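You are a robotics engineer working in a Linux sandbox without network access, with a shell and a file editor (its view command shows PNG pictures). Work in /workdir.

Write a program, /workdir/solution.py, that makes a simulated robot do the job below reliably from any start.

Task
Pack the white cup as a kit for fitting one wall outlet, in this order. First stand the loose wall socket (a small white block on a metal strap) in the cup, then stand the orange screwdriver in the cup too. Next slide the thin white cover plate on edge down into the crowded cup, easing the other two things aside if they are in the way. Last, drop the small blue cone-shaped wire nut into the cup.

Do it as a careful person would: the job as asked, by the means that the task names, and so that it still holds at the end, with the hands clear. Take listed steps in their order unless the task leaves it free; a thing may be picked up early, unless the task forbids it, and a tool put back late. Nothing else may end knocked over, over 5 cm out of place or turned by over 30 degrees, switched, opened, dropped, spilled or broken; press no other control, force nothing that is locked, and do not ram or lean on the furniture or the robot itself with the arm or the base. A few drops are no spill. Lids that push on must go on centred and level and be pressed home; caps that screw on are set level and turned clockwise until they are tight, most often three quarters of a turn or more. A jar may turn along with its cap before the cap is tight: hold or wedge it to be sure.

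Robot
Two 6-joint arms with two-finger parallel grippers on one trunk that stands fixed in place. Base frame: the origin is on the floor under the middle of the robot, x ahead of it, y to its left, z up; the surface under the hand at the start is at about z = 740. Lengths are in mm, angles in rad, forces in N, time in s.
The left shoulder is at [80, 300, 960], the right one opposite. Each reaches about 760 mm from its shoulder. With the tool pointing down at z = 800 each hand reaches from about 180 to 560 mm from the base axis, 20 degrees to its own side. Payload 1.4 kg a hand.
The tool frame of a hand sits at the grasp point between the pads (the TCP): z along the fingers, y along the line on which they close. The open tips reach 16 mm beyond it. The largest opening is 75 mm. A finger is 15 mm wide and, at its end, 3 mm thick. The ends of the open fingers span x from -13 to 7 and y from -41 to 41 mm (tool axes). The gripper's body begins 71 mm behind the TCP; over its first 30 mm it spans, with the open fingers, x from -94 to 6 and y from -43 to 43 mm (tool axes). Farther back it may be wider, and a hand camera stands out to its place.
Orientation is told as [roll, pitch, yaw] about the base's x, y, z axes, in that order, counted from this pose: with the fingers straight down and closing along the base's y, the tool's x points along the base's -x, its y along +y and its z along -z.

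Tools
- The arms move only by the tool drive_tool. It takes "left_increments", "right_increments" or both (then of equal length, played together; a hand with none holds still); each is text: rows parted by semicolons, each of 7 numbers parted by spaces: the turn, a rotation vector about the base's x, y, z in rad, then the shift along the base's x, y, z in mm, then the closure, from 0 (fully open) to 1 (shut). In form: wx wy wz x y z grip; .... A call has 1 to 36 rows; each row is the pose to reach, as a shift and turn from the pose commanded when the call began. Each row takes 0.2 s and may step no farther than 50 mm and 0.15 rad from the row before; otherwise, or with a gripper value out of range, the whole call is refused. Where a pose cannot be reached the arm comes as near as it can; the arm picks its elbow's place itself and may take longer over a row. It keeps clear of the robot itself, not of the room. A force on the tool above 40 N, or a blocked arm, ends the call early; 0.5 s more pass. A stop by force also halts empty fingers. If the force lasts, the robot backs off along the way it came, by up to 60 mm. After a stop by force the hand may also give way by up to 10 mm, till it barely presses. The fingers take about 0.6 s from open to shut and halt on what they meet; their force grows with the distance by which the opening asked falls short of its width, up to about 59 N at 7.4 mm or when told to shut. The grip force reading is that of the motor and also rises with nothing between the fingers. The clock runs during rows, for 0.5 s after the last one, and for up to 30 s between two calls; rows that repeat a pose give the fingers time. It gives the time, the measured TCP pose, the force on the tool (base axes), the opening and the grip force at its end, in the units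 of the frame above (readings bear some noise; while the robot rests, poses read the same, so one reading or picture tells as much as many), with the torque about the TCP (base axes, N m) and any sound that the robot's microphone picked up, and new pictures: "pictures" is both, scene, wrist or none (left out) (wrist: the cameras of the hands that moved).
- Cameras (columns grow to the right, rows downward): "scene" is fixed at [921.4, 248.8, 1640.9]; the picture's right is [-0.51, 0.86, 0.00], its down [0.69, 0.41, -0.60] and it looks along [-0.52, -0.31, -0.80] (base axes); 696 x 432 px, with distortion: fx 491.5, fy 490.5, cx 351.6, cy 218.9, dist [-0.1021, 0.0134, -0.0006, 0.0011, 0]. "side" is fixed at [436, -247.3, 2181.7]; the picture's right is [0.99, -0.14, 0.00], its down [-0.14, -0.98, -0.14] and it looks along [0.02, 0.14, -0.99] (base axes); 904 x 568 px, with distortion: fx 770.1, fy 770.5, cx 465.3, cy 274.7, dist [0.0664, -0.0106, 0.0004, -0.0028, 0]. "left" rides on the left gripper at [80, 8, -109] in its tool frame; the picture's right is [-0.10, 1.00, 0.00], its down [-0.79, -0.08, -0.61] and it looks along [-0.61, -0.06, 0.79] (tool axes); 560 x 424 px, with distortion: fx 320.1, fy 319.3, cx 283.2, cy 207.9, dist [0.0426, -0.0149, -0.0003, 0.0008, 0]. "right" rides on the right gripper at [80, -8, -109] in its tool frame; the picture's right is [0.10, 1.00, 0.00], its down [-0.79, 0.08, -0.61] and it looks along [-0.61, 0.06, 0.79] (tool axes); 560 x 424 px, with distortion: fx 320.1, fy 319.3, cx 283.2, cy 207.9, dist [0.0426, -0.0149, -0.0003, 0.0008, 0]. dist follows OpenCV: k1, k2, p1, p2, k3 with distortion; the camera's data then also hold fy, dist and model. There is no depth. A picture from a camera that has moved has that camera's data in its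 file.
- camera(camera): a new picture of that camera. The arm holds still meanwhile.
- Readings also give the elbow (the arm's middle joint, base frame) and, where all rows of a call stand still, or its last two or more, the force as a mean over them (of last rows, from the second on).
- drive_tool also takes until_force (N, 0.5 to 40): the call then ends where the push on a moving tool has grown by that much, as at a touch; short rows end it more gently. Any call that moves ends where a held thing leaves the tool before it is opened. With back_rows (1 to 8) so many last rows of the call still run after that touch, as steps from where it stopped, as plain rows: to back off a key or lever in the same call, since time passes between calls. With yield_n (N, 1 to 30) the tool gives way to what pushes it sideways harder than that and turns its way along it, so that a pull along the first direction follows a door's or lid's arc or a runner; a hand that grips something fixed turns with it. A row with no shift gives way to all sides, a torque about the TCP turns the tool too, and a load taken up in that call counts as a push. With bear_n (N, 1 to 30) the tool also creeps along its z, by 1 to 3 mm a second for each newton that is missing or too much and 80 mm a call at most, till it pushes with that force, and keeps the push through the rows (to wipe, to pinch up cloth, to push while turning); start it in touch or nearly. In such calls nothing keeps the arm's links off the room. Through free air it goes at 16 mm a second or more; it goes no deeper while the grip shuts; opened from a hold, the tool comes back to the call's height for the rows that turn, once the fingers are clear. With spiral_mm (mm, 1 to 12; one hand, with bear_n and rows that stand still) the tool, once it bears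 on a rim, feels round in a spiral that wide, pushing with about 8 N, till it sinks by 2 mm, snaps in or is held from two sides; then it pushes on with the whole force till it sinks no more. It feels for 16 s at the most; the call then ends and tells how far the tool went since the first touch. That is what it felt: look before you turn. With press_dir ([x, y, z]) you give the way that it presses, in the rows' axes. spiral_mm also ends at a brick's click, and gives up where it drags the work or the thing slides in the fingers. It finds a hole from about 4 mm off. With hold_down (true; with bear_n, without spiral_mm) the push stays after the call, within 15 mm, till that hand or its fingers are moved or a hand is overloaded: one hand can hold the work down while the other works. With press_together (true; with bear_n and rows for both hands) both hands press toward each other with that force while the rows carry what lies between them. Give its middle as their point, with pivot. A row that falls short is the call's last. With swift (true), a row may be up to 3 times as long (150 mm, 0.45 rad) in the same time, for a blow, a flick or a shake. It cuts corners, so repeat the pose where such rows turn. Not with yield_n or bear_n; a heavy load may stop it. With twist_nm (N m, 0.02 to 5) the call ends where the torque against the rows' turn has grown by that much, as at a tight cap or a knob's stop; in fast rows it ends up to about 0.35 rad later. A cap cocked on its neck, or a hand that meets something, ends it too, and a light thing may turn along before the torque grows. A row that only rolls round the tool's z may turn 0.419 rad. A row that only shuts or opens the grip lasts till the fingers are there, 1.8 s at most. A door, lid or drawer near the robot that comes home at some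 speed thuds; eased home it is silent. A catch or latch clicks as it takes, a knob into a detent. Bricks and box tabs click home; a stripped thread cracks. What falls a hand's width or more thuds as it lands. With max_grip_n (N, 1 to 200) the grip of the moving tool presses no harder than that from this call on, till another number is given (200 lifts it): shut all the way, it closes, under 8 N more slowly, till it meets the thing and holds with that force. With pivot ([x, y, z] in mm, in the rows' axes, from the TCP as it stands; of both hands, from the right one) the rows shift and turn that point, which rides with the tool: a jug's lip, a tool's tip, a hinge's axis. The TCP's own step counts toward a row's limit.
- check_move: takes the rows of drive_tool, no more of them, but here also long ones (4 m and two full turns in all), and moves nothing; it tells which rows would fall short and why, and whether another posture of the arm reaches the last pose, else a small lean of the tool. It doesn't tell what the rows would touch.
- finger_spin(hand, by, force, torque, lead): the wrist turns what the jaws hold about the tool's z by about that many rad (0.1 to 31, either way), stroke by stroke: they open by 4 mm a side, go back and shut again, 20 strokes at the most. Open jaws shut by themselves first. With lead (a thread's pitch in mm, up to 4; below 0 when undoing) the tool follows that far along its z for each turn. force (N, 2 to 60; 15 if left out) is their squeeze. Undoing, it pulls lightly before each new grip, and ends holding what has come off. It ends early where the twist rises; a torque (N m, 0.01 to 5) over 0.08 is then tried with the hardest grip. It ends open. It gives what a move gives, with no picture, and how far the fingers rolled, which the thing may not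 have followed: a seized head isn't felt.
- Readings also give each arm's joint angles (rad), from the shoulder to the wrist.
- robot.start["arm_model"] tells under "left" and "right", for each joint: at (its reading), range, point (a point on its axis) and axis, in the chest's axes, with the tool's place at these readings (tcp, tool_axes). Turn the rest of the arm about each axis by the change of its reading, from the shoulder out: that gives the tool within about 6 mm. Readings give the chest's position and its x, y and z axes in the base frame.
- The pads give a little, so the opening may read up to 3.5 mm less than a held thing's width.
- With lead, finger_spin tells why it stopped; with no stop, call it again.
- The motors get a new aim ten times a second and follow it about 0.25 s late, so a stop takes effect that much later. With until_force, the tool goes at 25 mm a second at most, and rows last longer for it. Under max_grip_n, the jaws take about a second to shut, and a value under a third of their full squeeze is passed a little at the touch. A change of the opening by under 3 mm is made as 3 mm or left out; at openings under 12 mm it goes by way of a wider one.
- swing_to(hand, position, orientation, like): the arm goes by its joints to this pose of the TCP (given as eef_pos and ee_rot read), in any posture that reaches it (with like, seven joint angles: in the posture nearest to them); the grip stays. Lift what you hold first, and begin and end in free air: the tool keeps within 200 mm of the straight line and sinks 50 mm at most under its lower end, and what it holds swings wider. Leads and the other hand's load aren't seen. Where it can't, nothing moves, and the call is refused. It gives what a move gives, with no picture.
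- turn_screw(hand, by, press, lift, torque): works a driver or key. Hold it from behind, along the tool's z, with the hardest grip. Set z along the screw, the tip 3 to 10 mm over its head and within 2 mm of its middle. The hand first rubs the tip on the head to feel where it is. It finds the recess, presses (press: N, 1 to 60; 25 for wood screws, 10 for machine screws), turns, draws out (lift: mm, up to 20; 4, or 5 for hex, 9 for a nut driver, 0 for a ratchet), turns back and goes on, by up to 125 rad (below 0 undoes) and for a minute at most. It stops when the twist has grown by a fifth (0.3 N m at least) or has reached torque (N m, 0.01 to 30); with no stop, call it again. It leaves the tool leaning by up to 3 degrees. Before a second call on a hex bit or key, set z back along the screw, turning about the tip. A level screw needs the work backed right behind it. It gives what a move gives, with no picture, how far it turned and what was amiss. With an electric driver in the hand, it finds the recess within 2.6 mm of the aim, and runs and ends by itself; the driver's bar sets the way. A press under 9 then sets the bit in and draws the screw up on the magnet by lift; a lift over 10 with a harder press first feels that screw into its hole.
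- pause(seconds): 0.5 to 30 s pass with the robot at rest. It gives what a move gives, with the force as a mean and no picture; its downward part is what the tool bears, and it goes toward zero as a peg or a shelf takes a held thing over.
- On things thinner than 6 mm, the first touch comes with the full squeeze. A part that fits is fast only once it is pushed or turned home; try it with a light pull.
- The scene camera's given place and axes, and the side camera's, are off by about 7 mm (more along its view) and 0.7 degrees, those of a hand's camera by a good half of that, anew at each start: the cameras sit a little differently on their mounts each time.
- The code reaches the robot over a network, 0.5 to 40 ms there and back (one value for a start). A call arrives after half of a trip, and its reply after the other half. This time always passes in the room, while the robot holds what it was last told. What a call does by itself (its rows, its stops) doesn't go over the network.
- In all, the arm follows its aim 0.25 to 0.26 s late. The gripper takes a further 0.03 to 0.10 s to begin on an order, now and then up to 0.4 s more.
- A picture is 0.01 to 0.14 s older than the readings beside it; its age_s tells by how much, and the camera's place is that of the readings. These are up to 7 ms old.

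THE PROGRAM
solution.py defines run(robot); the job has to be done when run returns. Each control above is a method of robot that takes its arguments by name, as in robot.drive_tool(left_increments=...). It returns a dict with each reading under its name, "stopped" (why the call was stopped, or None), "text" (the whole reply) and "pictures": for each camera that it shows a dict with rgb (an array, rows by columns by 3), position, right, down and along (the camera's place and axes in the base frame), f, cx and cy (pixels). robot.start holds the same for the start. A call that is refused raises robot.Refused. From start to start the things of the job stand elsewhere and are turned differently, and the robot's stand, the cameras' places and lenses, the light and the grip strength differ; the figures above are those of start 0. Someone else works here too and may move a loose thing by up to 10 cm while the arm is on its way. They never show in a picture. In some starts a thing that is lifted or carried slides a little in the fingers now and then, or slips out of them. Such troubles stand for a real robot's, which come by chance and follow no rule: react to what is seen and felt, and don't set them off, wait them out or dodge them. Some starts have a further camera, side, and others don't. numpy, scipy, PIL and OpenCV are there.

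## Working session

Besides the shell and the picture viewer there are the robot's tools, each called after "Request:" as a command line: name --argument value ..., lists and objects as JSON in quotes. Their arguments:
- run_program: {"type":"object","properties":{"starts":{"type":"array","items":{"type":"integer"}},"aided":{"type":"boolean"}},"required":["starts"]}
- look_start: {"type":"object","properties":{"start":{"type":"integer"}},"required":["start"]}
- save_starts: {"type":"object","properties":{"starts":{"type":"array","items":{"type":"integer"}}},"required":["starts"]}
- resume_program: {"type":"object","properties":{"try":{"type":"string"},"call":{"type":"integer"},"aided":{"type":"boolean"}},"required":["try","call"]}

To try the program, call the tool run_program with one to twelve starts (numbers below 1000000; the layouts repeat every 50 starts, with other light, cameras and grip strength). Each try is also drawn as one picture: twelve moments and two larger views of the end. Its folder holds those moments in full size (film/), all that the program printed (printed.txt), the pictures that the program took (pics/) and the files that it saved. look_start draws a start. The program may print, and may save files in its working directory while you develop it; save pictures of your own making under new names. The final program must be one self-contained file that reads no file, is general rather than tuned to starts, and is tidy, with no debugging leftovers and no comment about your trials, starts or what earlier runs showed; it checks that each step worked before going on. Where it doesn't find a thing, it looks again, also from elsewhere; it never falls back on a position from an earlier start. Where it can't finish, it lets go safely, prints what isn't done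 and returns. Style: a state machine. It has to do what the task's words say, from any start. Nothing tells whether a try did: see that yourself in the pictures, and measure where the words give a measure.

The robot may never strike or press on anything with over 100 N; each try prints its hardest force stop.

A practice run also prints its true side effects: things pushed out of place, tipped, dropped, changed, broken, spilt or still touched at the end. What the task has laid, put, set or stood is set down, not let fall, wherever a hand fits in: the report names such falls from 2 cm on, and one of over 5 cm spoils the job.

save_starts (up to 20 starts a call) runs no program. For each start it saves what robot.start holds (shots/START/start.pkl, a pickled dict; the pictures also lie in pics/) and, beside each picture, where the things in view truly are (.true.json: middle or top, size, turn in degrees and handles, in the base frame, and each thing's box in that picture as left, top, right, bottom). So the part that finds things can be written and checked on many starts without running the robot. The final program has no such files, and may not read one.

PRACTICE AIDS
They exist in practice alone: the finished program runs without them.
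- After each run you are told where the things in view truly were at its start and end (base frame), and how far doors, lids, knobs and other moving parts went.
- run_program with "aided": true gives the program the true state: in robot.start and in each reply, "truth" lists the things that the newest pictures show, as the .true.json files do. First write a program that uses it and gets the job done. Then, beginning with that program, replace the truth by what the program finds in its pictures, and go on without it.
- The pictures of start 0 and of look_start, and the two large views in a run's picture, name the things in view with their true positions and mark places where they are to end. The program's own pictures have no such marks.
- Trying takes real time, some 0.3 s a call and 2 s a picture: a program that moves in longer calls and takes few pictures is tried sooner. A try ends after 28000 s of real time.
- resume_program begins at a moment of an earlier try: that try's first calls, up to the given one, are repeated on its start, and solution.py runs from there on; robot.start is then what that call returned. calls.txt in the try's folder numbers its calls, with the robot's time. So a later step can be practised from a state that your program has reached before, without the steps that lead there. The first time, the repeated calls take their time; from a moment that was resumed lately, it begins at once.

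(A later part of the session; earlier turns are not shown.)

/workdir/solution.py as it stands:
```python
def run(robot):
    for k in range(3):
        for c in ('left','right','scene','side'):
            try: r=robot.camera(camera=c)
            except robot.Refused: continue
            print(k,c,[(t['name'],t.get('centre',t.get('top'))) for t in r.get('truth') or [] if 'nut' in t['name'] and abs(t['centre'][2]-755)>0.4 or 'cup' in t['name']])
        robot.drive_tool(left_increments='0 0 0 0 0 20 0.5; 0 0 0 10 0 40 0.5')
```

Request:
resume_program --try "072_start9111" --call 188 --aided true

```text
start 9111: the program ran to its end; ended at 357 s after 15 calls; force stops 0; side effects: none; picture: runs/077_start9111/film.png
truly, at the start (base frame, mm): unfitted wall receptacle middle [460.0, 399.0, 752.0], turned -172.0 degrees; wash cup top [653.0, 136.0, 744.0], turned 118.0 degrees; cross screwdriver middle [378.0, -304.0, 755.0], turned -50.0 degrees; outlet cover plate middle [357.0, 64.0, 743.0], turned -90.0 degrees; wire nut middle [319.0, 318.0, 752.0], turned 135.0 degrees; pendulum lock middle [539.0, -340.0, 787.0], turned to -0.0 degrees (shut 0.0, open 44.0); laser level switch middle [574.0, -339.0, 841.0], turned to -0.0 degrees (shut 0.0, open 44.0); laser level middle [580.0, -350.0, 787.0], turned -75.0 degrees; stud finder middle [420.0, -530.0, 756.0], turned 70.0 degrees; flagging tape middle [460.0, -34.0, 755.0], turned -90.0 degrees; wire nut middle [654.0, 424.0, 755.0], turned -97.0 degrees; electrical box middle [580.0, -530.0, 775.0], turned -40.0 degrees; brush cup middle [653.0, 136.0, 795.0], turned 118.0 degrees; wire nut middle [682.0, 392.0, 755.0], turned -87.0 degrees; wire nut middle [710.0, 361.0, 755.0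], turned -171.0 degrees; wire nut middle [654.0, 519.0, 755.0], turned -180.0 degrees
truly, at the end (base frame, mm): unfitted wall receptacle middle [676.0, 129.0, 796.0], turned 76.0 degrees; cross screwdriver middle [667.0, 147.0, 833.0], turned -108.0 degrees; outlet cover plate middle [643.0, 138.0, 801.0], turned -110.0 degrees; brush cup middle [654.0, 134.0, 795.0], turned 120.0 degrees; voltage pen switch middle [759.0, 23.0, 767.0], turned to -0.0 degrees (shut 0.0, open 44.0); voltage pen middle [813.0, 32.0, 751.0], turned 10.0 degrees; print button middle [900.0, 145.0, 792.0], slid to -0.0 (shut 0.0, open 3.0); laser level switch middle [574.0, -339.0, 841.0], turned to -0.0 degrees (shut 0.0, open 44.0); pendulum lock middle [539.0, -340.0, 787.0], turned to -0.0 degrees (shut 0.0, open 44.0); wire nut middle [710.0, 361.0, 755.0], turned -171.0 degrees; label dial middle [900.0, 218.0, 800.0], turned to 0.0 degrees (shut 0.0, open 120.0); stud finder middle [420.0, -530.0, 756.0], turned 70.0 degrees; stud finder switch middle [405.0, -570.0, 778.0], turned to -0.0 degrees (shut 0.0, open 44.0); flagging tape middle [460.0, -34.0, 755.0], turned -90.0 degrees; wire nut middle [682.0, 392.0, 755.0], turned -87.0 degrees; wire nut middle [738.0, 392.0, 755.0], turned 7.0 degrees
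truly, parts that move: pendulum lock turns from 0 (shut) to 44 (open) degrees: -0 at the start, -0 to -0 on the way, -0 at the end; laser level switch turns from 0 (shut) to 44 (open) degrees: -0 at the start, -0 to -0 on the way, -0 at the end; stud finder switch turns from 0 (shut) to 44 (open) degrees: -0 at the start, -0 to -0 on the way, -0 at the end; voltage pen switch turns from 0 (shut) to 44 (open) degrees: -0 at the start, -0 to -0 on the way, -0 at the end; print button slides from 0 (shut) to 3 (open) mm: -0 at the start, -0 to -0 on the way, -0 at the end; label dial turns from 0 (shut) to 120 (open) degrees: 0 at the start, 0 to 0 on the way, 0 at the end
0 left [('wash cup', [655.0, 134.0, 744.0]), ('wire nut', [628.0, 135.0, 756.0]), ('brush cup', [655.0, 134.0, 795.0])]
0 right [('wash cup', [655.0, 134.0, 744.0]), ('wire nut', [628.0, 135.0, 756.0]), ('brush cup', [655.0, 134.0, 795.0])]
0 scene [('wash cup', [655.0, 134.0, 744.0]), ('wire nut', [628.0, 135.0, 756.0]), ('brush cup', [655.0, 134.0, 795.0])]
0 side [('brush cup', [655.0, 134.0, 795.0])]
1 left [('brush cup', [654.0, 134.0, 795.0])]
1 right [('brush cup', [654.0, 134.0, 795.0])]
1 scene [('brush cup', [654.0, 134.0, 795.0])]
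1 side [('brush cup', [654.0, 134.0, 795.0])]
2 left [('brush cup', [654.0, 134.0, 795.0])]
2 right [('brush cup', [654.0, 134.0, 795.0])]
2 scene [('brush cup', [654.0, 134.0, 795.0])]
2 side [('brush cup', [654.0, 134.0, 795.0])]
```

Request:
resume_program --try "072_start9166" --call 163 --aided true

```text
start 9166: the program ran to its end; ended at 320 s after 15 calls; force stops 0; side effects: none; picture: runs/078_start9166/film.png
truly, at the start (base frame, mm): unfitted wall receptacle middle [424.0, 437.0, 752.0], turned -28.0 degrees; cross screwdriver middle [507.0, -173.0, 755.0], turned -83.0 degrees; outlet cover plate middle [451.0, 280.0, 743.0], turned -10.0 degrees; wire nut middle [502.0, 403.0, 752.0], turned -130.0 degrees; pendulum lock middle [589.0, -340.0, 787.0], turned to -0.0 degrees (shut 0.0, open 44.0); laser level switch middle [624.0, -339.0, 841.0], turned to -0.0 degrees (shut 0.0, open 44.0); laser level middle [630.0, -350.0, 787.0], turned -75.0 degrees; stud finder middle [470.0, -530.0, 756.0], turned 70.0 degrees; electrical box middle [630.0, -530.0, 775.0], turned -40.0 degrees; flagging tape middle [510.0, 57.0, 755.0], turned -90.0 degrees
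truly, at the end (base frame, mm): unfitted wall receptacle middle [630.0, 354.0, 796.0], turned -89.0 degrees; cross screwdriver middle [617.0, 340.0, 833.0], turned 98.0 degrees; outlet cover plate middle [595.0, 351.0, 801.0], turned 102.0 degrees; brush cup middle [607.0, 353.0, 795.0], turned -77.0 degrees; wire nut middle [704.0, 424.0, 755.0], turned -97.0 degrees; wire nut middle [732.0, 392.0, 755.0], turned -87.0 degrees; wire nut middle [760.0, 361.0, 755.0], turned -171.0 degrees; wire nut middle [732.0, 488.0, 755.0], turned -175.0 degrees; parts tray middle [760.0, 440.0, 754.0], turned -90.0 degrees; wire nut middle [760.0, 456.0, 755.0], turned -173.0 degrees; wire nut middle [788.0, 392.0, 755.0], turned 7.0 degrees; wire nut middle [704.0, 519.0, 755.0], turned -180.0 degrees; wire nut middle [732.0, 519.0, 755.0], turned -88.0 degrees; wire nut middle [788.0, 456.0, 755.0], turned -9.0 degrees; wire nut middle [816.0, 488.0, 755.0], turned 93.0 degrees; stud finder middle [470.0, -530.0, 756.0], turned 70.0 degrees
truly, parts that move: pendulum lock turns from 0 (shut) to 44 (open) degrees: -0 at the start, -0 to -0 on the way, -0 at the end; laser level switch turns from 0 (shut) to 44 (open) degrees: -0 at the start, -0 to -0 on the way, -0 at the end; voltage pen switch turns from 0 (shut) to 44 (open) degrees: -0 at the start, -0 to -0 on the way, -0 at the end
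0 left [('wash cup', [607.0, 353.0, 744.0]), ('wire nut', [579.0, 354.0, 756.0]), ('brush cup', [607.0, 353.0, 795.0])]
0 right [('wash cup', [607.0, 353.0, 744.0]), ('wire nut', [579.0, 354.0, 756.0]), ('brush cup', [607.0, 353.0, 795.0])]
0 scene [('wash cup', [607.0, 353.0, 744.0]), ('wire nut', [579.0, 354.0, 756.0]), ('brush cup', [607.0, 353.0, 795.0])]
0 side [('brush cup', [607.0, 353.0, 795.0])]
1 left [('brush cup', [607.0, 353.0, 795.0])]
1 right [('brush cup', [607.0, 353.0, 795.0])]
1 scene [('brush cup', [607.0, 353.0, 795.0])]
1 side [('brush cup', [607.0, 353.0, 795.0])]
2 left [('brush cup', [607.0, 353.0, 795.0])]
2 right [('brush cup', [607.0, 353.0, 795.0])]
2 scene [('brush cup', [607.0, 353.0, 795.0])]
2 side [('brush cup', [607.0, 353.0, 795.0])]
```

Request:
resume_program --try "072_start9221" --call 145 --aided true

```text
start 9221: the program ran to its end; ended at 265 s after 15 calls; force stops 0; side effects: none; picture: runs/079_start9221/film.png
truly, at the start (base frame, mm): unfitted wall receptacle middle [400.0, 292.0, 752.0], turned 1.0 degrees; wash cup top [578.0, -8.0, 744.0], turned -100.0 degrees; cross screwdriver middle [356.0, -317.0, 755.0], turned -23.0 degrees; outlet cover plate middle [382.0, 40.0, 743.0], turned -46.0 degrees; wire nut middle [284.0, 181.0, 752.0], turned -169.0 degrees; pendulum lock middle [489.0, -390.0, 787.0], turned to -0.0 degrees (shut 0.0, open 44.0); laser level middle [530.0, -400.0, 787.0], turned -75.0 degrees; flagging tape middle [453.0, -140.0, 755.0], turned -90.0 degrees; wire nut middle [604.0, 374.0, 755.0], turned -97.0 degrees; wire nut middle [632.0, 342.0, 755.0], turned -87.0 degrees; wire nut middle [660.0, 311.0, 755.0], turned -171.0 degrees; wire nut middle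 [632.0, 438.0, 755.0], turned -175.0 degrees; parts tray middle [660.0, 390.0, 754.0], turned -90.0 degrees; stud finder middle [370.0, -580.0, 756.0], turned 70.0 degrees; wire nut middle [660.0, 406.0, 755.0], turned -173.0 degrees; wire nut middle [632.0, 469.0, 755.0], turned -88.0 degrees
truly, at the end (base frame, mm): unfitted wall receptacle middle [607.0, -22.0, 795.0], turned 62.0 degrees; cross screwdriver middle [605.0, -4.0, 833.0], turned -122.0 degrees; outlet cover plate middle [577.0, -5.0, 801.0], turned -122.0 degrees; brush cup middle [588.0, -12.0, 795.0], turned -97.0 degrees; voltage pen switch middle [709.0, -27.0, 767.0], turned to -0.0 degrees (shut 0.0, open 44.0); water jug cap middle [800.0, -200.0, 993.0], turned -60.0 degrees; voltage pen middle [763.0, -18.0, 751.0], turned 10.0 degrees; laser level switch middle [524.0, -389.0, 841.0], turned to -0.0 degrees (shut 0.0, open 44.0); pendulum lock middle [489.0, -390.0, 787.0], turned to -0.0 degrees (shut 0.0, open 44.0); flagging tape middle [453.0, -140.0, 755.0], turned -90.0 degrees; water jug middle [805.0, -209.0, 869.0], turned -60.0 degrees; laser level middle [530.0, -400.0, 787.0], turned -75.0 degrees; stud finder middle [370.0, -580.0, 756.0], turned 70.0 degrees; print button middle [850.0, 95.0, 792.0], slid to -0.0 (shut 0.0, open 3.0); stud finder switch middle [355.0, -620.0, 778.0], turned to -0.0 degrees (shut 0.0, open 44.0); label dial middle [850.0, 168.0, 800.0], turned to 0.0 degrees (shut 0.0, open 120.0)
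truly, parts that move: pendulum lock turns from 0 (shut) to 44 (open) degrees: -0 at the start, -0 to -0 on the way, -0 at the end; voltage pen switch turns from 0 (shut) to 44 (open) degrees: -0 at the start, -0 to -0 on the way, -0 at the end; print button slides from 0 (shut) to 3 (open) mm: -0 at the start, -0 to -0 on the way, -0 at the end; label dial turns from 0 (shut) to 120 (open) degrees: 0 at the start, 0 to 0 on the way, 0 at the end; laser level switch turns from 0 (shut) to 44 (open) degrees: -0 at the start, -0 to -0 on the way, -0 at the end; stud finder switch turns from 0 (shut) to 44 (open) degrees: -0 at the start, -0 to -0 on the way, -0 at the end
0 left [('wash cup', [588.0, -12.0, 744.0]), ('wire nut', [574.0, -36.0, 775.0]), ('brush cup', [588.0, -12.0, 795.0])]
0 right [('wash cup', [588.0, -12.0, 744.0]), ('wire nut', [574.0, -36.0, 775.0]), ('brush cup', [588.0, -12.0, 795.0])]
0 scene [('wash cup', [588.0, -12.0, 744.0]), ('wire nut', [574.0, -36.0, 775.0]), ('brush cup', [588.0, -12.0, 795.0])]
0 side [('brush cup', [588.0, -12.0, 795.0])]
1 left [('brush cup', [588.0, -12.0, 795.0])]
1 right [('brush cup', [588.0, -12.0, 795.0])]
1 scene [('brush cup', [588.0, -12.0, 795.0])]
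1 side [('brush cup', [588.0, -12.0, 795.0])]
2 left [('brush cup', [588.0, -12.0, 795.0])]
2 right [('brush cup', [588.0, -12.0, 795.0])]
2 scene [('brush cup', [588.0, -12.0, 795.0])]
2 side [('brush cup', [588.0, -12.0, 795.0])]
```

Request:
resume_program --try "072_start9498" --call 164 --aided true

```text
start 9498: the program ran to its end; ended at 305 s after 15 calls; force stops 0; side effects: none; picture: runs/080_start9498/film.png
truly, at the start (base frame, mm): unfitted wall receptacle middle [510.0, 240.0, 752.0], turned 5.0 degrees; wash cup top [505.0, 59.0, 744.0], turned 150.0 degrees; cross screwdriver middle [417.0, -284.0, 755.0], turned -27.0 degrees; outlet cover plate middle [362.0, 30.0, 743.0], turned 38.0 degrees; wire nut middle [340.0, 148.0, 752.0], turned -13.0 degrees; pendulum lock middle [539.0, -340.0, 787.0], turned to -0.0 degrees (shut 0.0, open 44.0); laser level switch middle [574.0, -339.0, 841.0], turned to -0.0 degrees (shut 0.0, open 44.0); laser level middle [580.0, -350.0, 787.0], turned -75.0 degrees; flagging tape middle [460.0, -132.0, 755.0], turned -90.0 degrees; stud finder middle [420.0, -530.0, 756.0], turned 70.0 degrees; brush cup middle [505.0, 59.0, 795.0], turned 150.0 degrees; stud finder switch middle [405.0, -570.0, 778.0], turned to -0.0 degrees (shut 0.0, open 44.0); wire nut middle [654.0, 424.0, 755.0], turned -97.0 degrees; electrical box middle [580.0, -530.0, 775.0], turned -40.0 degrees; wire nut middle [682.0, 392.0, 755.0], turned -87.0 degrees; wire nut middle [710.0, 361.0, 755.0], turned -171.0 degrees
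truly, at the end (base frame, mm): unfitted wall receptacle middle [535.0, 47.0, 796.0], turned -114.0 degrees; wash cup top [514.0, 56.0, 744.0], turned 155.0 degrees; cross screwdriver middle [530.0, 65.0, 833.0], turned -120.0 degrees; outlet cover plate middle [503.0, 62.0, 801.0], turned 59.0 degrees; brush cup middle [514.0, 56.0, 795.0], turned 155.0 degrees; flagging tape middle [460.0, -132.0, 755.0], turned -90.0 degrees; laser level switch middle [574.0, -339.0, 841.0], turned to -0.0 degrees (shut 0.0, open 44.0); stud finder middle [420.0, -530.0, 756.0], turned 70.0 degrees; voltage pen switch middle [759.0, 23.0, 767.0], turned to -0.0 degrees (shut 0.0, open 44.0); stud finder switch middle [405.0, -570.0, 778.0], turned to -0.0 degrees (shut 0.0, open 44.0); pendulum lock middle [539.0, -340.0, 787.0], turned to -0.0 degrees (shut 0.0, open 44.0); laser level middle [580.0, -350.0, 787.0], turned -75.0 degrees; voltage pen middle [813.0, 32.0, 751.0], turned 10.0 degrees; water jug cap middle [850.0, -150.0, 993.0], turned -60.0 degrees; electrical box middle [580.0, -530.0, 775.0], turned -40.0 degrees; water jug middle [855.0, -159.0, 869.0], turned -60.0 degrees
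truly, parts that move: pendulum lock turns from 0 (shut) to 44 (open) degrees: -0 at the start, -0 to -0 on the way, -0 at the end; laser level switch turns from 0 (shut) to 44 (open) degrees: -0 at the start, -0 to -0 on the way, -0 at the end; stud finder switch turns from 0 (shut) to 44 (open) degrees: -0 at the start, -0 to -0 on the way, -0 at the end; voltage pen switch turns from 0 (shut) to 44 (open) degrees: -0 at the start, -0 to -0 on the way, -0 at the end
0 left [('wash cup', [514.0, 56.0, 744.0]), ('wire nut', [516.0, 26.0, 757.0]), ('brush cup', [514.0, 56.0, 795.0])]
0 right [('wash cup', [514.0, 56.0, 744.0]), ('wire nut', [516.0, 26.0, 757.0]), ('brush cup', [514.0, 56.0, 795.0])]
0 scene [('wash cup', [514.0, 56.0, 744.0]), ('wire nut', [516.0, 26.0, 757.0]), ('brush cup', [514.0, 56.0, 795.0])]
0 side [('brush cup', [514.0, 56.0, 795.0])]
1 left [('brush cup', [514.0, 56.0, 795.0])]
1 right [('brush cup', [514.0, 56.0, 795.0])]
1 scene [('brush cup', [514.0, 56.0, 795.0])]
1 side [('brush cup', [514.0, 56.0, 795.0])]
2 left [('brush cup', [514.0, 56.0, 795.0])]
2 right [('brush cup', [514.0, 56.0, 795.0])]
2 scene [('brush cup', [514.0, 56.0, 795.0])]
2 side [('wash cup', [514.0, 56.0, 744.0]), ('brush cup', [514.0, 56.0, 795.0])]
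```

```bash
cd /workdir; cp dev/final_072.py solution.py; cat dev/t_plan.py; cat dev/mk.py; cat dev/ed.py; cat dev/final.py
```

```text
exec(open('/workdir/dev/rl.py').read())
from truths import truth
import time,os
def mkh(k,b):
    h=Hand.__new__(Hand);h.side=k;h.bench=b;h.missed=[];return h
def ERR(b,s):
    if os.environ.get('SEED'):
        r=np.random.default_rng(int(os.environ['SEED'])*100+s);b.state[:20]+=r.normal(size=20)*np.r_[ERROR_SPREAD,ERROR_SPREAD]
N={'cup':'cup','socket':'socket','plate':'plate','screwdriver':'driver','nut':'nut'}
print(inverse('left',resting_pose('left')),hand_gap([CHEST],resting_pose('left'),75))
for s in map(int,sys.argv[1:]) if len(sys.argv)>1 else range(40):
    T=truth(s);P={n:Pose([*T[k][0][:2],SHAPES[n].height],about_z(T[k][1]+(math.pi/2 if n in('plate','socket') else 0))) for n,k in N.items()}
    j=Job.__new__(Job);j.bench=b=Bench();ERR(b,s);j.hands={k:mkh(k,b) for k in SIDES};j.left,j.right=j.hands.values();j.packed={};j.todo=list(ORDER)
    for n,p in P.items(): b.put(n,p)
    b.clutter['tape']=Pose(T['tape'][0])
    if 'laser' in T: b.clutter['laser level']=Pose(T['laser'][0],about_z(T['laser'][1]))
    j.near_edge=min(footprint(n,p)[:,0].min() for n,p in P.items() if n!='cup');j.facing=outward('left',P['cup'].p);j.side=max((1,-1),key=j.room_for_handle)
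    out='%2d cup %d,%d side %+d'%(s,*P['cup'].p[:2],j.side);W=[0];j.trace=lambda t,w:W.__setitem__(0,w)
    for n in ORDER:
        try: j.choose();out+=' | %s %.2f %s%s'%(n[:3],W[0],j.pick.side[0],' ->%d,%d'%tuple(j.spot.p[:2]) if j.spot else '')
        except Trouble as e: out+=' | %s NONE'%n
        b.known.discard(n);j.todo.pop(0)
        if n=='screwdriver': w=heading(j.side*HANDLE_BEARING);j.packed[n]=stood(n,-30*w,27.5*w)
    print(out,flush=True)
"""mk.py [RUN CALL STATE] [extra files]: practice build, optionally resuming from a snapshot"""
import sys,pickle,base64;sys.path.insert(0,'/workdir/dev')
import build
a=sys.argv[1:];snap=''
if a and not a[0].endswith('.py'):
    S=pickle.load(open('/workdir/runs/%s/snaps.pkl'%a[0],'rb'));k=(int(a[1]),a[2]);a=a[3:]
    snap='\nSNAP=(%d,%r)\n'%(k[0],base64.b64encode(S[k]).decode())
build.build(''.join(open(f).read() for f in ['/workdir/dev/x_common.py','/workdir/dev/x3.py']+a)+snap)
build.build('','/workdir/dev/sol.py')
def sub(f,a,b,n=1):
    s=open('/workdir/dev/src/'+f).read();assert s.count(a)>=1,(f,a);assert n==0 or s.count(a)==n,(f,a,s.count(a));open('/workdir/dev/src/'+f,'w').write(s.replace(a,b))
def between(f,a,b,new):
    s=open('/workdir/dev/src/'+f).read();i=s.index(a);j=s.index(b,i) if b else len(s);open('/workdir/dev/src/'+f,'w').write(s[:i]+new+s[j:])
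G,S,V,B,H,P,J='01_geometry.py 02_shapes.py 03_vision.py 04_bench.py 05_hand.py 06_plan.py 07_job.py'.split()
"""final build: the sources without their trace hooks"""
import sys,re,ast,collections;sys.path.insert(0,'/workdir/dev')
import build
s=build.source().replace("    def trace(self, *args):\n        pass\n\n","")
s=re.sub(r"(?m)^ +self\.trace\(.*\n","",s)
assert 'trace' not in s
t=ast.parse(s);open(sys.argv[1] if sys.argv[1:] else '/workdir/solution.py','w').write(s)
print(len(s.split('\n')),'lines; long:',[i+1 for i,l in enumerate(s.split('\n')) if len(l)>100])
words=collections.Counter(re.findall(r'\w+',s));names=set()
for n in ast.walk(t):
    if isinstance(n,(ast.FunctionDef,ast.ClassDef)): names.add(n.name)
    if isinstance(n,ast.Name) and isinstance(n.ctx,ast.Store): names.add(n.id)
    if isinstance(n,ast.Attribute) and isinstance(n.ctx,ast.Store): names.add(n.attr)
print('named once:',[n for n in names if words[n]==1])
for f in ast.walk(t):
    if isinstance(f,ast.FunctionDef):
        st={n.id for n in ast.walk(f) if isinstance(n,ast.Name) and isinstance(n.ctx,ast.Store)}|{a.arg for a in f.args.args}
        ld={n.id for n in ast.walk(f) if isinstance(n,ast.Name) and isinstance(n.ctx,ast.Load)}
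        u=st-ld-{'_','self'}
        if u: print(f.name,'unused',u)
```

```bash
cd /workdir; cat dev/src/02*.py; cat dev/src/04*.py
```

```text
# -------------------------------------------------------------------------------------- shapes
# An outline is an array of rows: point (3), tangent (3), sign, plane. The sign tells whether the
# picture's plane is higher to the left of the tangent (1) or to its right (-1), or how likely so.
# A long thing's x runs along it, toward the end that goes down into the cup.

LIGHT, WARMTH, GREEN = range(3)


def stroke(start, end, count, sign, plane=LIGHT):
    start, end = np.array(start, float), np.array(end, float)
    points = start + np.outer((np.arange(count) + 0.5) / count, end - start)
    tangent = (end - start) / norm(end - start)
    return np.c_[points, np.tile([*tangent, sign, plane], (count, 1))]


def arc(centre, radius, start, end, count, sign, plane=LIGHT):
    angles = start + (end - start) * (np.arange(count) + 0.5) / count
    cos, sin, zero = np.cos(angles), np.sin(angles), np.zeros(count)
    points = np.c_[cos, sin, zero] * radius + centre
    return np.c_[points, -sin, cos, zero, zero + sign, zero + plane]


def placed(outline, pose):
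    return np.c_[pose @ outline[:, :3], outline[:, 3:6] @ pose.R.T, outline[:, 6:]]


def rounded_box(centre, length, width, radius, sign, spacing):
    parts = []
    for k in range(4):
        a, b = (length / 2, width / 2) if k % 2 == 0 else (width / 2, length / 2)
        side = stroke([a, radius - b, 0], [a, b - radius, 0],
                      max(2, round(2 * (b - radius) / spacing)), sign)
        corner = arc([a - radius, b - radius, 0], radius, 0, math.pi / 2,
                     int(1.5 * radius / spacing), sign)
        parts.append(placed(np.vstack([side, corner]), Pose(centre, about_z(k * math.pi / 2))))
    return np.vstack(parts)


def flanks(low, high, eye, count, sign, plane=LIGHT):
    """Both flanks of a cone about z, given as (z, radius) at its ends, as the eye sees them."""
    parts = []
    for s in (1, -1):
        angle = bearing(eye) + s * math.acos(min(1.0, low[1] / norm(eye[:2])))
        ends = [heading(angle) * radius + UP * z for z, radius in (low, high)]
        parts.append(stroke(*ends[::s], count, sign, plane))
    return np.vstack(parts)


def collar(z, radius, eye, count, sign, plane=LIGHT):
    """The part of a circle about z that faces the eye; its left is toward +z."""
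    return arc(UP * z, radius, bearing(eye) - 1.0, bearing(eye) + 1.0, count, sign, plane)


def dome(z, radius, eye, start, end, count):
    """A part of the edge of an orange ball on z; angles count from the side toward -z."""
    sight = (eye - UP * z) / norm(eye - UP * z)
    across = np.cross(UP, sight) / norm(np.cross(UP, sight))
    return placed(arc([0, 0, 0], radius, start, end, count, 1, WARMTH),
                  Pose(UP * z, np.c_[np.cross(across, sight), across, sight]))


def dark_box(centre, half, eye):
    """The edges that part a dark box from its background."""
    normals = np.vstack([np.eye(3), -np.eye(3)])
    seen = normals @ (eye - centre) > np.tile(half, 2)
    parts = []
    for front, back in itertools.product(normals[seen], normals[~seen]):
        middle, along = centre + (front + back) * half, np.cross(front, back) * half
        if along.any():
            parts.append(stroke(middle - along, middle + along, round(norm(along) / 2.5), -1))
    return np.vstack(parts)


Z_ALONG_X = Pose(R=about_y(math.pi / 2))
PLATE_EDGES = np.vstack([rounded_box([0, 0, 0.7], 114, 70, 3, 1, 5.5)]
                        + [rounded_box([x, 0, 1.5], 27, 32, 10, -1, 5) for x in (-19.5, 19.5)])
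SOCKET_FACES = np.vstack([rounded_box([x, 0, 11.3], 27.7, 32.6, 3, 1, 3.5) for x in (-19.3, 19.3)])
SOCKET_STRAP = np.vstack([stroke([38 * s, y, 7.2], [51 * s, y, 7.2], 3, 0)
                          for s in (1, -1) for y in (9, -9)]
                         + [stroke([x, -8, 7.2], [x, 8, 7.2], 4, 0) for x in (52, -52)])
SOCKET_SCREWS = placed(np.vstack([arc([x, -1.8, 16], 3.6, 0, 2 * math.pi, 8, 1)
                                  for x in (-13, 13)]), Pose(R=about_x(math.pi / 2)))
CUP_RIM = np.vstack([arc([0, 0, 0], 41.0, 0, 2 * math.pi, 40, -0.6),
                     arc([0, 0, 0], 49.0, 0, 2 * math.pi, 40, 0.4)])
MOUTH = CUP_RIM[:40, :3] + UP * (RIM - FLOOR)
NUT_CONE = np.vstack([arc(UP * z, radius, 0, 2 * math.pi, 12, 0)[:, :3]
                      for z, radius in ((-12.5, 7.8), (12.5, 3.6))])
NUT_BODIES = {'nut': NUT_CONE + UP * 12.5,
              'nut on its side': Pose(UP * 5.7, about_y(100 * DEG)) @ NUT_CONE}


def plate_outline(eye):
    return PLATE_EDGES


def plate_silhouette(eye):
    """The plate's edges seen aslant: the back edge of a wall that faces the eye, else its front."""
    rows = PLATE_EDGES.copy()
    walls = np.cross(rows[:, 3:6], UP) * rows[:, 6:7]
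    facing = ((eye - rows[:, :3]) * walls).sum(1) * eye[2] > 0
    rows[:, 2] = np.where(facing, -3.0, 2.4)
    return rows


def socket_outline(eye):
    return np.vstack([SOCKET_FACES, SOCKET_STRAP])


def rolled_socket_outline(roll):
    """The outline of a socket that has come to rest rolled about its length."""
    def outline(eye):
        eye = about_x(-roll) @ eye
        parts = [dark_box(np.array([0, 0, -2.7]), np.array([32, 15.3, 9.4]), eye), SOCKET_STRAP]
        parts += [rows for rows, normal in ((SOCKET_FACES, UP), (SOCKET_SCREWS, [0, -1, 0]))
                  if eye @ normal > 0.35 * norm(eye)]
        return placed(np.vstack(parts), Pose(R=about_x(roll)))
    return outline


def cup_outline(eye):
    return np.vstack([CUP_RIM, flanks((-104, 39.8), (-20, 43.6), eye, 12, 0),
                      collar(-5.7, 49.0, eye, 12, 0), collar(-110, 39.0, eye, 8, 0)])


def driver_outline(eye):
    eye = Z_ALONG_X.inverse() @ eye
    return placed(np.vstack([
        dome(-86.5, 15.8, eye, -0.7, 0.7, 5), flanks((-94, 15.2), (-87, 16.4), eye, 2, 1, WARMTH),
        collar(-86, 16.3, eye, 6, -1, WARMTH), flanks((-83, 16.4), (-52, 16.4), eye, 8, -1),
        flanks((-50, 16.3), (-25, 13.4), eye, 7, -1), collar(-22, 13.0, eye, 6, 1, WARMTH),
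        flanks((-18, 12.4), (-5, 13.3), eye, 4, 1, WARMTH), dome(-7, 13.5, eye, 1.75, 2.45, 3),
        dome(-7, 13.5, eye, -2.45, -1.75, 3), flanks((12, 2.8), (85, 2.8), eye, 6, 0),
        flanks((90, 2.8), (99, 2.6), eye, 3, -1)]), Z_ALONG_X)


def finger_outline(opening):
    parts = []
    for s in (1, -1):
        tip, knee, root, inner_tip, inner_root = np.array(
            [[7.5, 1.6, 12.5], [7.8, 6.1, -14], [8, 23, -56], [-4.2, -0.7, 12], [-46, 0.5, -35]]
        ) * [1, s, 1] + [0, s * opening / 2, 0]
        parts += [stroke(tip, knee, 8, s), stroke(knee, root, 14, s),
                  stroke(inner_tip, inner_root, 14, -s)]
    return np.vstack(parts)


def gripper_hulls(opening):
    """Convex parts that together cover what a hand's camera sees of its own gripper."""
    finger = np.array([[8, 1.6, 14], [8, 6, -14], [8, 25, -56], [8, 25, -70], [-60, 0, -50],
                       [-4, -0.6, 13], [7, -0.2, 14]])
    rail = np.array([[x, y, z] for x, z in ((8, -62), (-50, -56), (8, -100)) for y in (-60, 60)])
    return [rail] + [finger * [1, s, 1] + [0, s * opening / 2, 0] for s in (1, -1)]


class Shape:
    """What is known of a thing: its outline, how it rests, and how much room it takes."""

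    def __init__(self, outline, height, half, proof, pattern=None, repeat=None):
        self.outline = outline      # as seen from a point in the thing's own axes
        self.height = height        # of its origin when it rests on the table
        self.half = np.array(half)  # half its length and width, and its top over the table
        self.proof = proof          # the least score of a sighting that is believed
        self.pattern = pattern      # the level part of the outline, to search by
        self.repeat = repeat        # the turn after which it looks the same


SHAPES = {
    'cup': Shape(cup_outline, RIM, (49, 49, 122), 0.45, CUP_RIM, 1e-3),
    'socket': Shape(socket_outline, TABLE + 12.3, (52, 19, 25), 0.58, SOCKET_FACES, math.pi),
    'plate': Shape(plate_outline, TABLE + 3, (57, 35, 6), 0.56, PLATE_EDGES, math.pi),
    'screwdriver': Shape(driver_outline, TABLE + 15, (102, 17, 32), 0.55, repeat=2 * math.pi),
    'nut': Shape(None, TABLE + 11, (12, 12, 25), 0.4),
    'socket on its side': Shape(rolled_socket_outline(-math.pi / 2), TABLE + 16.5, (52, 13, 33),
                                0.58, repeat=2 * math.pi),
    'socket face down': Shape(rolled_socket_outline(math.pi), TABLE + 12.3, (52, 17, 25),
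                              0.58, repeat=math.pi),
    'nut on its side': Shape(None, TABLE + 6, (13, 9, 16), 0.4, repeat=math.pi),
}
# The forms in which each thing may rest on the table: as it is at first, or after a fall.
FORMS = {'cup': ['cup'], 'socket': ['socket', 'socket on its side', 'socket face down'],
         'screwdriver': ['screwdriver'], 'plate': ['plate'], 'nut': ['nut', 'nut on its side']}

# The cup's axes: x away from the left shoulder, z up from its floor.
FOOT = {'socket': [52, 0, 7.2], 'screwdriver': [102, 0, 0], 'plate': [57, 0, 0], 'nut': [0, 0, 0]}
STANDING = np.array([[0.0, 0, -1], [0, -1, 0], [-1, 0, 0]])


def stood(name, foot, lean=(0, 0)):
    """A thing with its foot on a place in the cup, leaning toward x and y by so many degrees."""
    axes = turn(np.array([-lean[1], lean[0], 0]) * DEG) @ STANDING
    return Pose(foot, axes) @ Pose(FOOT[name]).inverse()


def stances(name):
    """The ways in which a thing may have come to rest in the cup."""
    if name == 'socket':
        yaws = range(-30, 31, 10)
        poses = [stood(name, (17 - 1.3 * lean, 0, 0), (lean, 0)) for lean in range(2, 43, 5)]
    elif name == 'screwdriver':
        yaws = range(0, 360, 8)
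        poses = [stood(name, (28 - 2.05 * lean, 0, 0), (lean, 0)) for lean in (12, 20, 28)]
    else:
        yaws = range(-40, 41, 8)
        poses = [stood(name, (-4, 0, 0), (lean, 0)) for lean in range(-8, 11, 2)]
    return [Pose(R=about_z(yaw * DEG)) @ pose for yaw in yaws for pose in poses]


class Clutter:
    """A thing to keep off: its colour, the corners of what has that colour, and its bulk."""

    def __init__(self, colour, corners, yaws, bulk):
        self.colour, self.corners, self.yaws = colour, corners, yaws
        self.bulk = bulk            # parts, as half length, half width, border and height


CLUTTER = {
    'laser level': Clutter('green', np.vstack([lattice((-51, 51), (-29, 29), (12,)),
                                               lattice((-45, 45), (-24, 24), (93,))]),
                           np.arange(0, 180, 45) * DEG,
                           [(47, 24, 6, 96), (30, 30, 9, 60), (54, 29, 6, 14), (8, 0, 14, 108)]),
    'tape': Clutter('red', np.vstack([arc(UP * z, 50, 0, 2 * math.pi, 16, 0)[:, :3]
                                      for z in (0, 30)]), (0,), [(0, 0, 51, 31)]),
}


# ------------------------------------------------------------------------- what is known so far

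# An arm's errors: six joint offsets, a shift of the whole arm, and how much it droops.
ERROR_MEAN = np.r_[np.zeros(6), 2.0, 0.0, 3.5, 0.06]
ERROR_SPREAD = np.r_[np.array([0.6, 0.7, 0.6, 2.6, 1.8, 2.3]) * DEG, 3.0, 3.0, 3.0, 0.05]
LOOK_NOISE = np.diag([0.9, 0.9, 0.9, 0.3 * DEG, 0.3 * DEG, 0.3 * DEG]) ** 2
HOME_LEVERS = {side: jacobian(*forward(side, inverse(side, Pose([395, 300 * s, 885],
                                                                FINGERS_DOWN))[0]))[:3]
               for side, s in SIDES.items()}


class Bench:
    """A Kalman filter over both arms' errors and the places (x, y, yaw) of the resting things."""

    def __init__(self):
        self.slots = {side: np.arange(10) + 10 * k for k, side in enumerate(SIDES)}
        self.slots.update({name: np.arange(3) + 20 + 3 * k for k, name in enumerate(FORMS)})
        self.state = np.r_[ERROR_MEAN, ERROR_MEAN, np.zeros(3 * len(FORMS))]
        self.covariance = np.diag(np.r_[ERROR_SPREAD, ERROR_SPREAD, np.ones(3 * len(FORMS))] ** 2)
        self.known = set()
        self.forms = {name: name for name in FORMS}
        self.clutter = {}

    def errors(self, side, joints):
        """What the joints' readings lack, and the shift of the whole arm."""
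        error = self.state[self.slots[side]]
        return (error[:6] + error[9] * droop(*forward(side, joints)),
                error[6:9] - HOME_LEVERS[side] @ error[:6])

    def true_pose(self, side, read):
        joints = inverse(side, read)[0]
        offsets, shift = self.errors(side, joints)
        return forward(side, joints + offsets)[0] + shift

    def joints_for(self, side, pose):
        """The joint readings that put the tool truly at a pose, and their margin of reach."""
        offsets, shift = self.errors(side, inverse(side, pose)[0])
        joints, margin = inverse(side, pose - shift)
        joints = joints - offsets
        return joints, min(margin + 0.03, joint_margin(joints)) if margin > 0 else margin

    def pose(self, name):
        x, y, yaw = self.state[self.slots[name]]
        return Pose([x, y, SHAPES[self.forms[name]].height], about_z(yaw))

    def put(self, name, pose, spread=20.0, form=None):
        """Take it that a thing lies about here, whatever was known of it."""
        self.forms[name] = form or name
        slot = self.slots[name]
        self.state[slot] = *pose.p[:2], bearing(pose.R[:, 0])
        self.covariance[slot, :] = self.covariance[:, slot] = 0
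        self.covariance[slot, slot] = np.array([spread, spread, spread / 50]) ** 2
        self.known.add(name)

    def loosen(self, name, spread):
        """Allow that a thing may have been nudged."""
        slot = self.slots[name]
        self.covariance[slot, slot] += np.array([spread, spread, spread / 50]) ** 2

    def observe(self, name, sighting, side, read):
        """Take in a hand camera's sighting. Tells whether it suits a thing at rest on the table."""
        before = self.state.copy(), self.covariance.copy(), set(self.known), dict(self.forms)
        if (name in self.known and sighting.form == self.forms[name]
                and self.update(name, sighting, side, read, 30)):
            return True
        self.put(name, sighting.pose, 40.0, sighting.form)
        if self.update(name, sighting, side, read, 45):
            return True
        self.state, self.covariance, self.known, self.forms = before
        return False

    def update(self, name, sighting, side, read, gate):
        slot, seen, period = self.slots[name], sighting.pose, SHAPES[sighting.form].repeat
        if period:
            yaw = self.state[slot[2]]
            self.state[slot[2]] += period * round((bearing(seen.R[:, 0]) - yaw) / period)
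        tool, points, axes = forward(side, inverse(side, read)[0])
        levers = jacobian(tool, points, axes)
        effect = np.c_[levers, np.eye(6, 3), levers @ droop(tool, points, axes)]
        effect[:3, :6] -= HOME_LEVERS[side]
        carry = carry_twist(tool.p, seen.p)
        design = np.zeros((6, len(self.state)))
        design[:, self.slots[side]] = -carry @ effect
        design[[0, 1, 5], slot] = 1
        surprise = self.pose(name).twist_to(seen)
        noise = 2 * sighting.covariance + carry @ LOOK_NOISE @ carry.T
        expected = design @ self.covariance @ design.T + noise
        misfit = surprise @ np.linalg.solve(expected, surprise)
        if misfit > gate:
            return False
        expected += noise * max(0.0, misfit / 10 - 1)
        gain = self.covariance @ design.T @ np.linalg.inv(expected)
        self.state += gain @ surprise
        self.covariance -= gain @ design @ self.covariance
        self.covariance = (self.covariance + self.covariance.T) / 2
        return True
```

```bash
cd /workdir; cat dev/src/01*.py; cat dev/src/05*.py
```

```text
"""Pack a cup with a wall socket, a screwdriver, a cover plate and a wire nut.

Things are found by fitting their outlines to the camera pictures. Each fit also refines a model of
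the arms' own errors, so that the hands go where the things truly are. The left hand packs the cup
while the right hand's camera checks its load from the side. A thing that the left hand can't take
as it lies is first handed over, or shifted on the table. The socket stands against the cup's far
wall, the screwdriver leans across in front of it, the plate goes down before both, and the nut
drops in last. The job is a state machine (class Job). Lengths are in mm, angles in rad.
"""
import contextlib
import copy
import itertools
import math

import cv2
import numpy as np

TABLE = 740.0
RIM = TABLE + 110.0
FLOOR = TABLE + 4.0
UP = np.array([0.0, 0.0, 1.0])
DEG = math.pi / 180
SIDES = {'left': 1, 'right': -1}


class Trouble(Exception):
    """A step did not work."""
    weight = 1


class Unreachable(Trouble):
    """An arm could not take a pose."""


class Blocked(Trouble):
    """A thing did not go down into the cup, and each try may push the cup a little."""
    weight = 3


class Missing(Trouble):
    """A thing was not found on the whole bench, or lies where no hand can get at it."""
    weight = 5


# ------------------------------------------------------------------------------------ geometry

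def turn(vector):
    return cv2.Rodrigues(np.array(vector, float))[0]


def turn_vector(rotation):
    return cv2.Rodrigues(np.array(rotation, float))[0].ravel()


def about_x(angle):
    return turn([angle, 0, 0])


def about_y(angle):
    return turn([0, angle, 0])


def about_z(angle):
    return turn([0, 0, angle])


def norm(vector):
    return float(np.linalg.norm(vector))


def heading(angle):
    return np.array([math.cos(angle), math.sin(angle), 0.0])


def bearing(vector):
    return math.atan2(vector[1], vector[0])


def lattice(xs, ys, zs):
    return np.array(list(itertools.product(xs, ys, zs)), float)


def skew(v):
    return np.array([[0, -v[2], v[1]], [v[2], 0, -v[0]], [-v[1], v[0], 0]])


class Pose:
    """A place p and axes R (as columns). A twist is a shift and a turn about p, in outer axes."""

    def __init__(self, p=(0, 0, 0), R=np.eye(3)):
        self.p = np.array(p, float)
        self.R = np.array(R, float)

    def __matmul__(self, other):
        if isinstance(other, Pose):
            return Pose(self.p + self.R @ other.p, self.R @ other.R)
        return np.asarray(other, float) @ self.R.T + self.p

    def __add__(self, shift):
        return Pose(self.p + shift, self.R)

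    def __sub__(self, shift):
        return Pose(self.p - shift, self.R)

    def inverse(self):
        return Pose(-self.p @ self.R, self.R.T)

    def twisted(self, twist):
        return Pose(self.p + twist[:3], turn(twist[3:]) @ self.R)

    def twist_to(self, other):
        return np.r_[other.p - self.p, turn_vector(other.R @ self.R.T)]

    def turned_about(self, point, rotation):
        return Pose(point + rotation @ (self.p - point), rotation @ self.R)


def line(start, end, step, angle):
    """Even steps from one pose to another, none over this length and angle."""
    twist = start.twist_to(end)
    count = max(1, math.ceil(max(norm(twist[:3]) / step, norm(twist[3:]) / angle)))
    return [start.twisted(twist * k / count) for k in range(1, count + 1)]


def carry_twist(origin, point):
    """The matrix that restates a twist about origin as one about point."""
    matrix = np.eye(6)
    matrix[:3, 3:] = -skew(point - origin)
    return matrix


HALF_TURN = Pose(R=about_z(math.pi))
FINGERS_DOWN = np.diag([-1.0, 1.0, -1.0])


def tool_axes(yaw, pitch=0.0):
    """Fingers that close level, pitched from straight down toward the heading yaw."""
    return about_z(yaw) @ about_y(-pitch) @ FINGERS_DOWN


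# ---------------------------------------------------------------------------------- kinematics

JOINT_RANGE = np.array([[-2.583, 3.019], [-1.536, 2.059], [0.035, 3.054],
                        [-1.536, 1.536], [0.035, 3.107], [-2.059, 2.059]])
UPPER_ARM = 264.0
FOREARM = math.hypot(245, 60)
FOREARM_BEND = math.atan2(60, 245)
SQUARE_POSTURE = np.array([0, 0, math.pi / 2, 0, math.pi / 2, 0])
SQUARE_AXES = np.array([[0.0, 0, 1], [0, 1, 0], [-1, 0, 0]])


def shoulder(side):
    return np.array([60.0, 300.0 * SIDES[side], 919.0])


def outward(side, point):
    """The heading from an arm's first joint to a point."""
    return bearing(point - shoulder(side))


def forward(side, joints):
    """The tool's pose at these joint angles, with each joint's place and axis."""
    s = SIDES[side]
    points = np.array([[60, 0, 919], [80, 0, 960], [80, 0, 1224], [325, 0, 1284], [399, 0, 1284],
                       [434.3, 0, 1284], [565.3, 0, 1240]]) + [0, 300 * s, 0]
    axes = np.array([[0, 0, -s], [0, 1, 0], [0, 1, 0], [0, 1, 0], [0, 0, -s], [-s, 0, 0]], float)
    tool = SQUARE_AXES
    for i, change in enumerate(joints - SQUARE_POSTURE):
        rotation = turn(axes[i] * change)
        points[i + 1:] = (points[i + 1:] - points[i]) @ rotation.T + points[i]
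        axes[i + 1:] = axes[i + 1:] @ rotation.T
        tool = rotation @ tool
    return Pose(points[6], tool), points[:6], axes


def joint_margin(joints):
    """The joints' least distance from a limit. The straight arm is one too, for it sways there."""
    return min(1 - math.cos(joints[2] - FOREARM_BEND), (joints - JOINT_RANGE[:, 0]).min(),
               (JOINT_RANGE[:, 1] - joints).min())


def inverse(side, pose):
    """Joint angles for a pose, and their margin (below 0: out of reach)."""
    s = SIDES[side]
    wrist = pose @ [-44, 0, -166.3] - shoulder(side)
    azimuth = bearing(wrist)
    local = about_z(-azimuth) @ pose.R
    pitch = math.atan2(-local[2, 2], local[0, 2])
    yaw = math.asin(max(-1.0, min(1.0, local[1, 2])))
    out = math.hypot(wrist[0], wrist[1]) - 20 - 74 * math.cos(pitch)
    up = wrist[2] - 41 + 74 * math.sin(pitch)
    cosine = (out * out + up * up - UPPER_ARM ** 2 - FOREARM ** 2) / (2 * UPPER_ARM * FOREARM)
    elbow = math.acos(max(-1.0, min(1.0, cosine)))
    lift = math.atan2(up, out) + math.atan2(FOREARM * math.sin(elbow),
                                            UPPER_ARM + FOREARM * math.cos(elbow))
    bend = math.remainder(pitch + lift - elbow - FOREARM_BEND, 2 * math.pi)
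    rest = (about_y(pitch) @ about_z(yaw) @ SQUARE_AXES).T @ local
    joints = np.array([-s * azimuth, math.pi / 2 - lift, elbow + FOREARM_BEND, bend,
                       math.pi / 2 - s * yaw, -s * bearing(rest[:, 0])])
    return joints, min(1 - cosine, joint_margin(joints))


def jacobian(tool, points, axes):
    return np.vstack([np.cross(axes, tool.p - points).T, axes.T])


def droop(tool, points, axes):
    """How far each joint gives under the arm's weight, up to a common factor."""
    weights = [((points[1] + points[2]) / 2, 1.2), ((points[2] + points[3]) / 2, 1.0),
               (points[4], 0.45), (points[5], 0.35), (tool @ [-20, 0, -70], 0.7)]
    torques = [sum(np.cross(at - points[j], -UP * mass) for at, mass in weights[j - 1:]) @ axes[j]
               for j in range(1, 6)]
    return np.r_[0, torques] * [0, 1, 1, 4, 4, 4] * 0.00981 * DEG


# --------------------------------------------------------------------------------------- hands

FULL_OPENING = 75.0
FRICTION = np.array([0.14, 0.64, 0.28, 0.18, 0.13, 0.15]) * DEG    # how far a joint trails its aim
AIM_RANGE = (JOINT_RANGE[:, 0] + [0.01, 0.01, FOREARM_BEND + 0.06, 0.01, 0.01, 0.01],
             JOINT_RANGE[:, 1] - 0.01)
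MAX_SAG = np.array([0.4, 0.8, 0.8, 2.2, 0.6, 0.8]) * DEG


class Load:
    """A thing in a hand, with its pose in the tool's axes and its width between the fingers."""

    def __init__(self, name, pose, width=0.0):
        self.name, self.pose, self.width = name, pose, width

    def corners(self):
        length, width, top = SHAPES[self.name].half
        if self.name == 'screwdriver':
            slices = [(-102, 14, 14), (-50, 17, 17), (5, 13, 13), (55, 3, 3), (102, 3, 3)]
        else:
            slices = [(x * length, width, top / 2) for x in (-1, 0, 1)]
        return self.pose @ np.vstack([lattice((x,), (-y, y), (-z, z)) for x, y, z in slices])


class Hand:
    """One arm. Its methods take and give true poses, by way of the errors found so far."""

    def __init__(self, robot, side, bench):
        self.robot, self.side, self.bench = robot, side, bench
        self.take_readings(robot.start)
        self.aim = self.read            # the pose last commanded, as the readings would give it
        self.astray = False             # whether that is only a guess, after a call was cut short
        self.way = np.zeros(6)          # which way each joint last turned
        self.sag = np.zeros(6)          # how far each joint gives under the load
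        self.closure = 0.0
        self.load = None
        self.trail = []                 # where its straight moves began, since it last travelled
        self.missed = []                # the goals of the moves in which it fell short
        self.picture = robot.start['pictures'][side]
        self.given_mount = self.read.inverse() @ camera_pose(self.picture)
        self.mount, self.mount_errors = self.given_mount, []
        self.refine_mount(self.picture)

    def take_readings(self, reply):
        roll, pitch, yaw = reply[self.side + '_ee_rot']
        self.read = Pose(reply[self.side + '_eef_pos'],
                         about_z(yaw) @ about_y(pitch) @ about_x(roll) @ FINGERS_DOWN)
        self.opening = reply[self.side + '_opening']

    @property
    def pose(self):
        return self.bench.true_pose(self.side, self.read)

    @property
    def joints(self):
        return inverse(self.side, self.read)[0]

    def margin(self, pose):
        return self.bench.joints_for(self.side, pose)[1]

    def balks_at(self, pose):
        """Whether the arm has fallen short more than once on its way to about this pose."""
        twists = [pose.twist_to(goal) for goal in self.missed]
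        return sum(norm(twist[:3]) < 35 and norm(twist[3:]) < 0.3 for twist in twists) > 1

    # --- seeing

    def refine_mount(self, picture):
        """Find how the camera truly sits from where it sees the open fingers."""
        view, fingers = View(picture, self.mount), finger_outline(self.opening)
        guess = Pose()
        if len(self.mount_errors) < 3:
            guess = slide(view, lambda eye: fingers, [guess], 11, 10)
        seen = fit(view, lambda eye: fingers, guess, (6, 6, 6, 0.2, 0.2, 0.2))
        if seen.score > 0.65:
            self.mount_errors.append(self.given_mount.twist_to(seen.pose.inverse() @ self.mount))
            self.mount = self.given_mount.twisted(np.median(self.mount_errors, axis=0))

    def shade(self, camera, tool, load=True):
        """Leave out of a picture what the gripper and its load hide."""
        for hull in gripper_hulls(self.opening):
            camera.blind(tool @ hull)
        if load and self.load:
            camera.blind(tool @ self.load.corners())
        return camera

    def shoot(self):
        self.picture = self.robot.camera(camera=self.side)['pictures'][self.side]
        self.read = camera_pose(self.picture) @ self.given_mount.inverse()
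        if self.opening > 50 and not self.load and len(self.mount_errors) < 7:
            self.refine_mount(self.picture)

    def view(self):
        """The last picture, placed in the room."""
        return self.shade(View(self.picture, self.pose @ self.mount), self.pose)

    def own_view(self):
        """The last picture, placed in the tool's axes."""
        return self.shade(View(self.picture, self.mount, FAINT_NEAR), Pose(), load=False)

    # --- moving

    def drive(self, aims, **options):
        """Command these aims, in as many rows as they need."""
        rows = [self.aim]
        for aim in aims:
            rows += line(rows[-1], aim, 45.0, 0.14)
        for first in range(1, len(rows), 36):
            twists = [self.aim.twist_to(row) for row in rows[first:first + 36]]
            text = '; '.join(' '.join('%.4f' % v for v in (*t[3:], *t[:3], self.closure))
                             for t in twists)
            reply = self.robot.drive_tool(**{self.side + '_increments': text}, **options)
            self.take_readings(reply)
            fell_short = 'out of reach' in reply['text']
            self.aim = self.aim.twisted(twists[-1])
            if fell_short or reply['stopped']:
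                self.aim, self.astray = self.read, True
            if self.load and (self.opening < self.load.width / 2
                              or 'left the tool' in (reply['stopped'] or '')):
                load, self.load = self.load, None
                self.bench.put(load.name, self.pose @ load.pose, 60.0)
                raise Trouble(f'the {load.name} slipped out of the {self.side} hand')
            if reply['stopped']:
                raise Trouble(f'the {self.side} arm was stopped: {reply["stopped"]}')
            if fell_short:
                self.missed.append(self.bench.true_pose(self.side, aims[-1]))
                raise Unreachable(f'the {self.side} arm fell short of a pose')

    def swing(self, pose):
        """Go by the joints to a pose in free air, whatever was commanded before."""
        joints = self.bench.joints_for(self.side, pose)[0]
        aim = forward(self.side, joints)[0]
        axes = aim.R @ FINGERS_DOWN
        angles = [math.atan2(axes[2, 1], axes[2, 2]), -math.asin(axes[2, 0]), bearing(axes[:, 0])]
        reply = self.robot.swing_to(hand=self.side, position=aim.p.tolist(), orientation=angles,
                                    like=np.insert(joints, 2, 0).tolist())
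        self.take_readings(reply)
        self.aim, self.astray = (self.read, True) if reply['stopped'] else (aim, False)

    def follow(self, poses):
        """Pass through poses, a row each, aiming past each by the joints' friction."""
        at, aims = self.joints, []
        for pose in poses:
            goal = self.bench.joints_for(self.side, pose)[0]
            turning = np.abs(goal - at) > 0.06 * DEG
            self.way = np.where(turning, np.sign(goal - at), self.way)
            at = np.where(turning, goal, at)
            aim = np.clip(goal + self.sag + self.way * FRICTION, *AIM_RANGE)
            aims.append(forward(self.side, aim)[0])
        self.drive(aims)

    def move(self, *poses, step=15.0):
        """Go through poses in straight lines."""
        path = [self.pose]
        self.trail.append(self.pose)
        for pose in poses:
            path += line(path[-1], pose, step, step / 200)
        self.follow(path[1:])

    def settle(self, pose, tolerance=1.0, step=15.0):
        """Go to a pose in free air, and lead the aim until the soft joints have come to it."""
        self.move(pose, step=step)
        for _ in range(4):
            miss = self.pose.twist_to(pose)
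            if max(norm(miss[:3]), 80 * norm(miss[3:])) <= tolerance:
                return
            self.lead(pose)

    def lead(self, pose):
        """Aim farther by what the joints have fallen short of a pose."""
        error = self.bench.joints_for(self.side, pose)[0] - self.joints
        self.sag += error * np.where(error * self.way > 0, 0.9, 0.4)
        self.sag = np.clip(self.sag, -MAX_SAG, MAX_SAG)
        self.follow([pose])

    def relax(self):
        """Stop pressing on whatever the hand has met."""
        self.way = np.zeros(6)
        self.drive([forward(self.side, self.joints + self.sag)[0]])

    def grip(self, force):
        self.closure = 1.0
        self.drive([self.aim] * 6, max_grip_n=force)

    def loosen_grip(self):
        """Take the squeeze off, so that the load is let go without a jolt."""
        self.drive([self.aim] * 2, max_grip_n=2)

    def open(self, opening=FULL_OPENING):
        self.load, self.closure = None, 1 - opening / FULL_OPENING
        self.drive([self.aim] * 4)
        self.sag = np.zeros(6)
```

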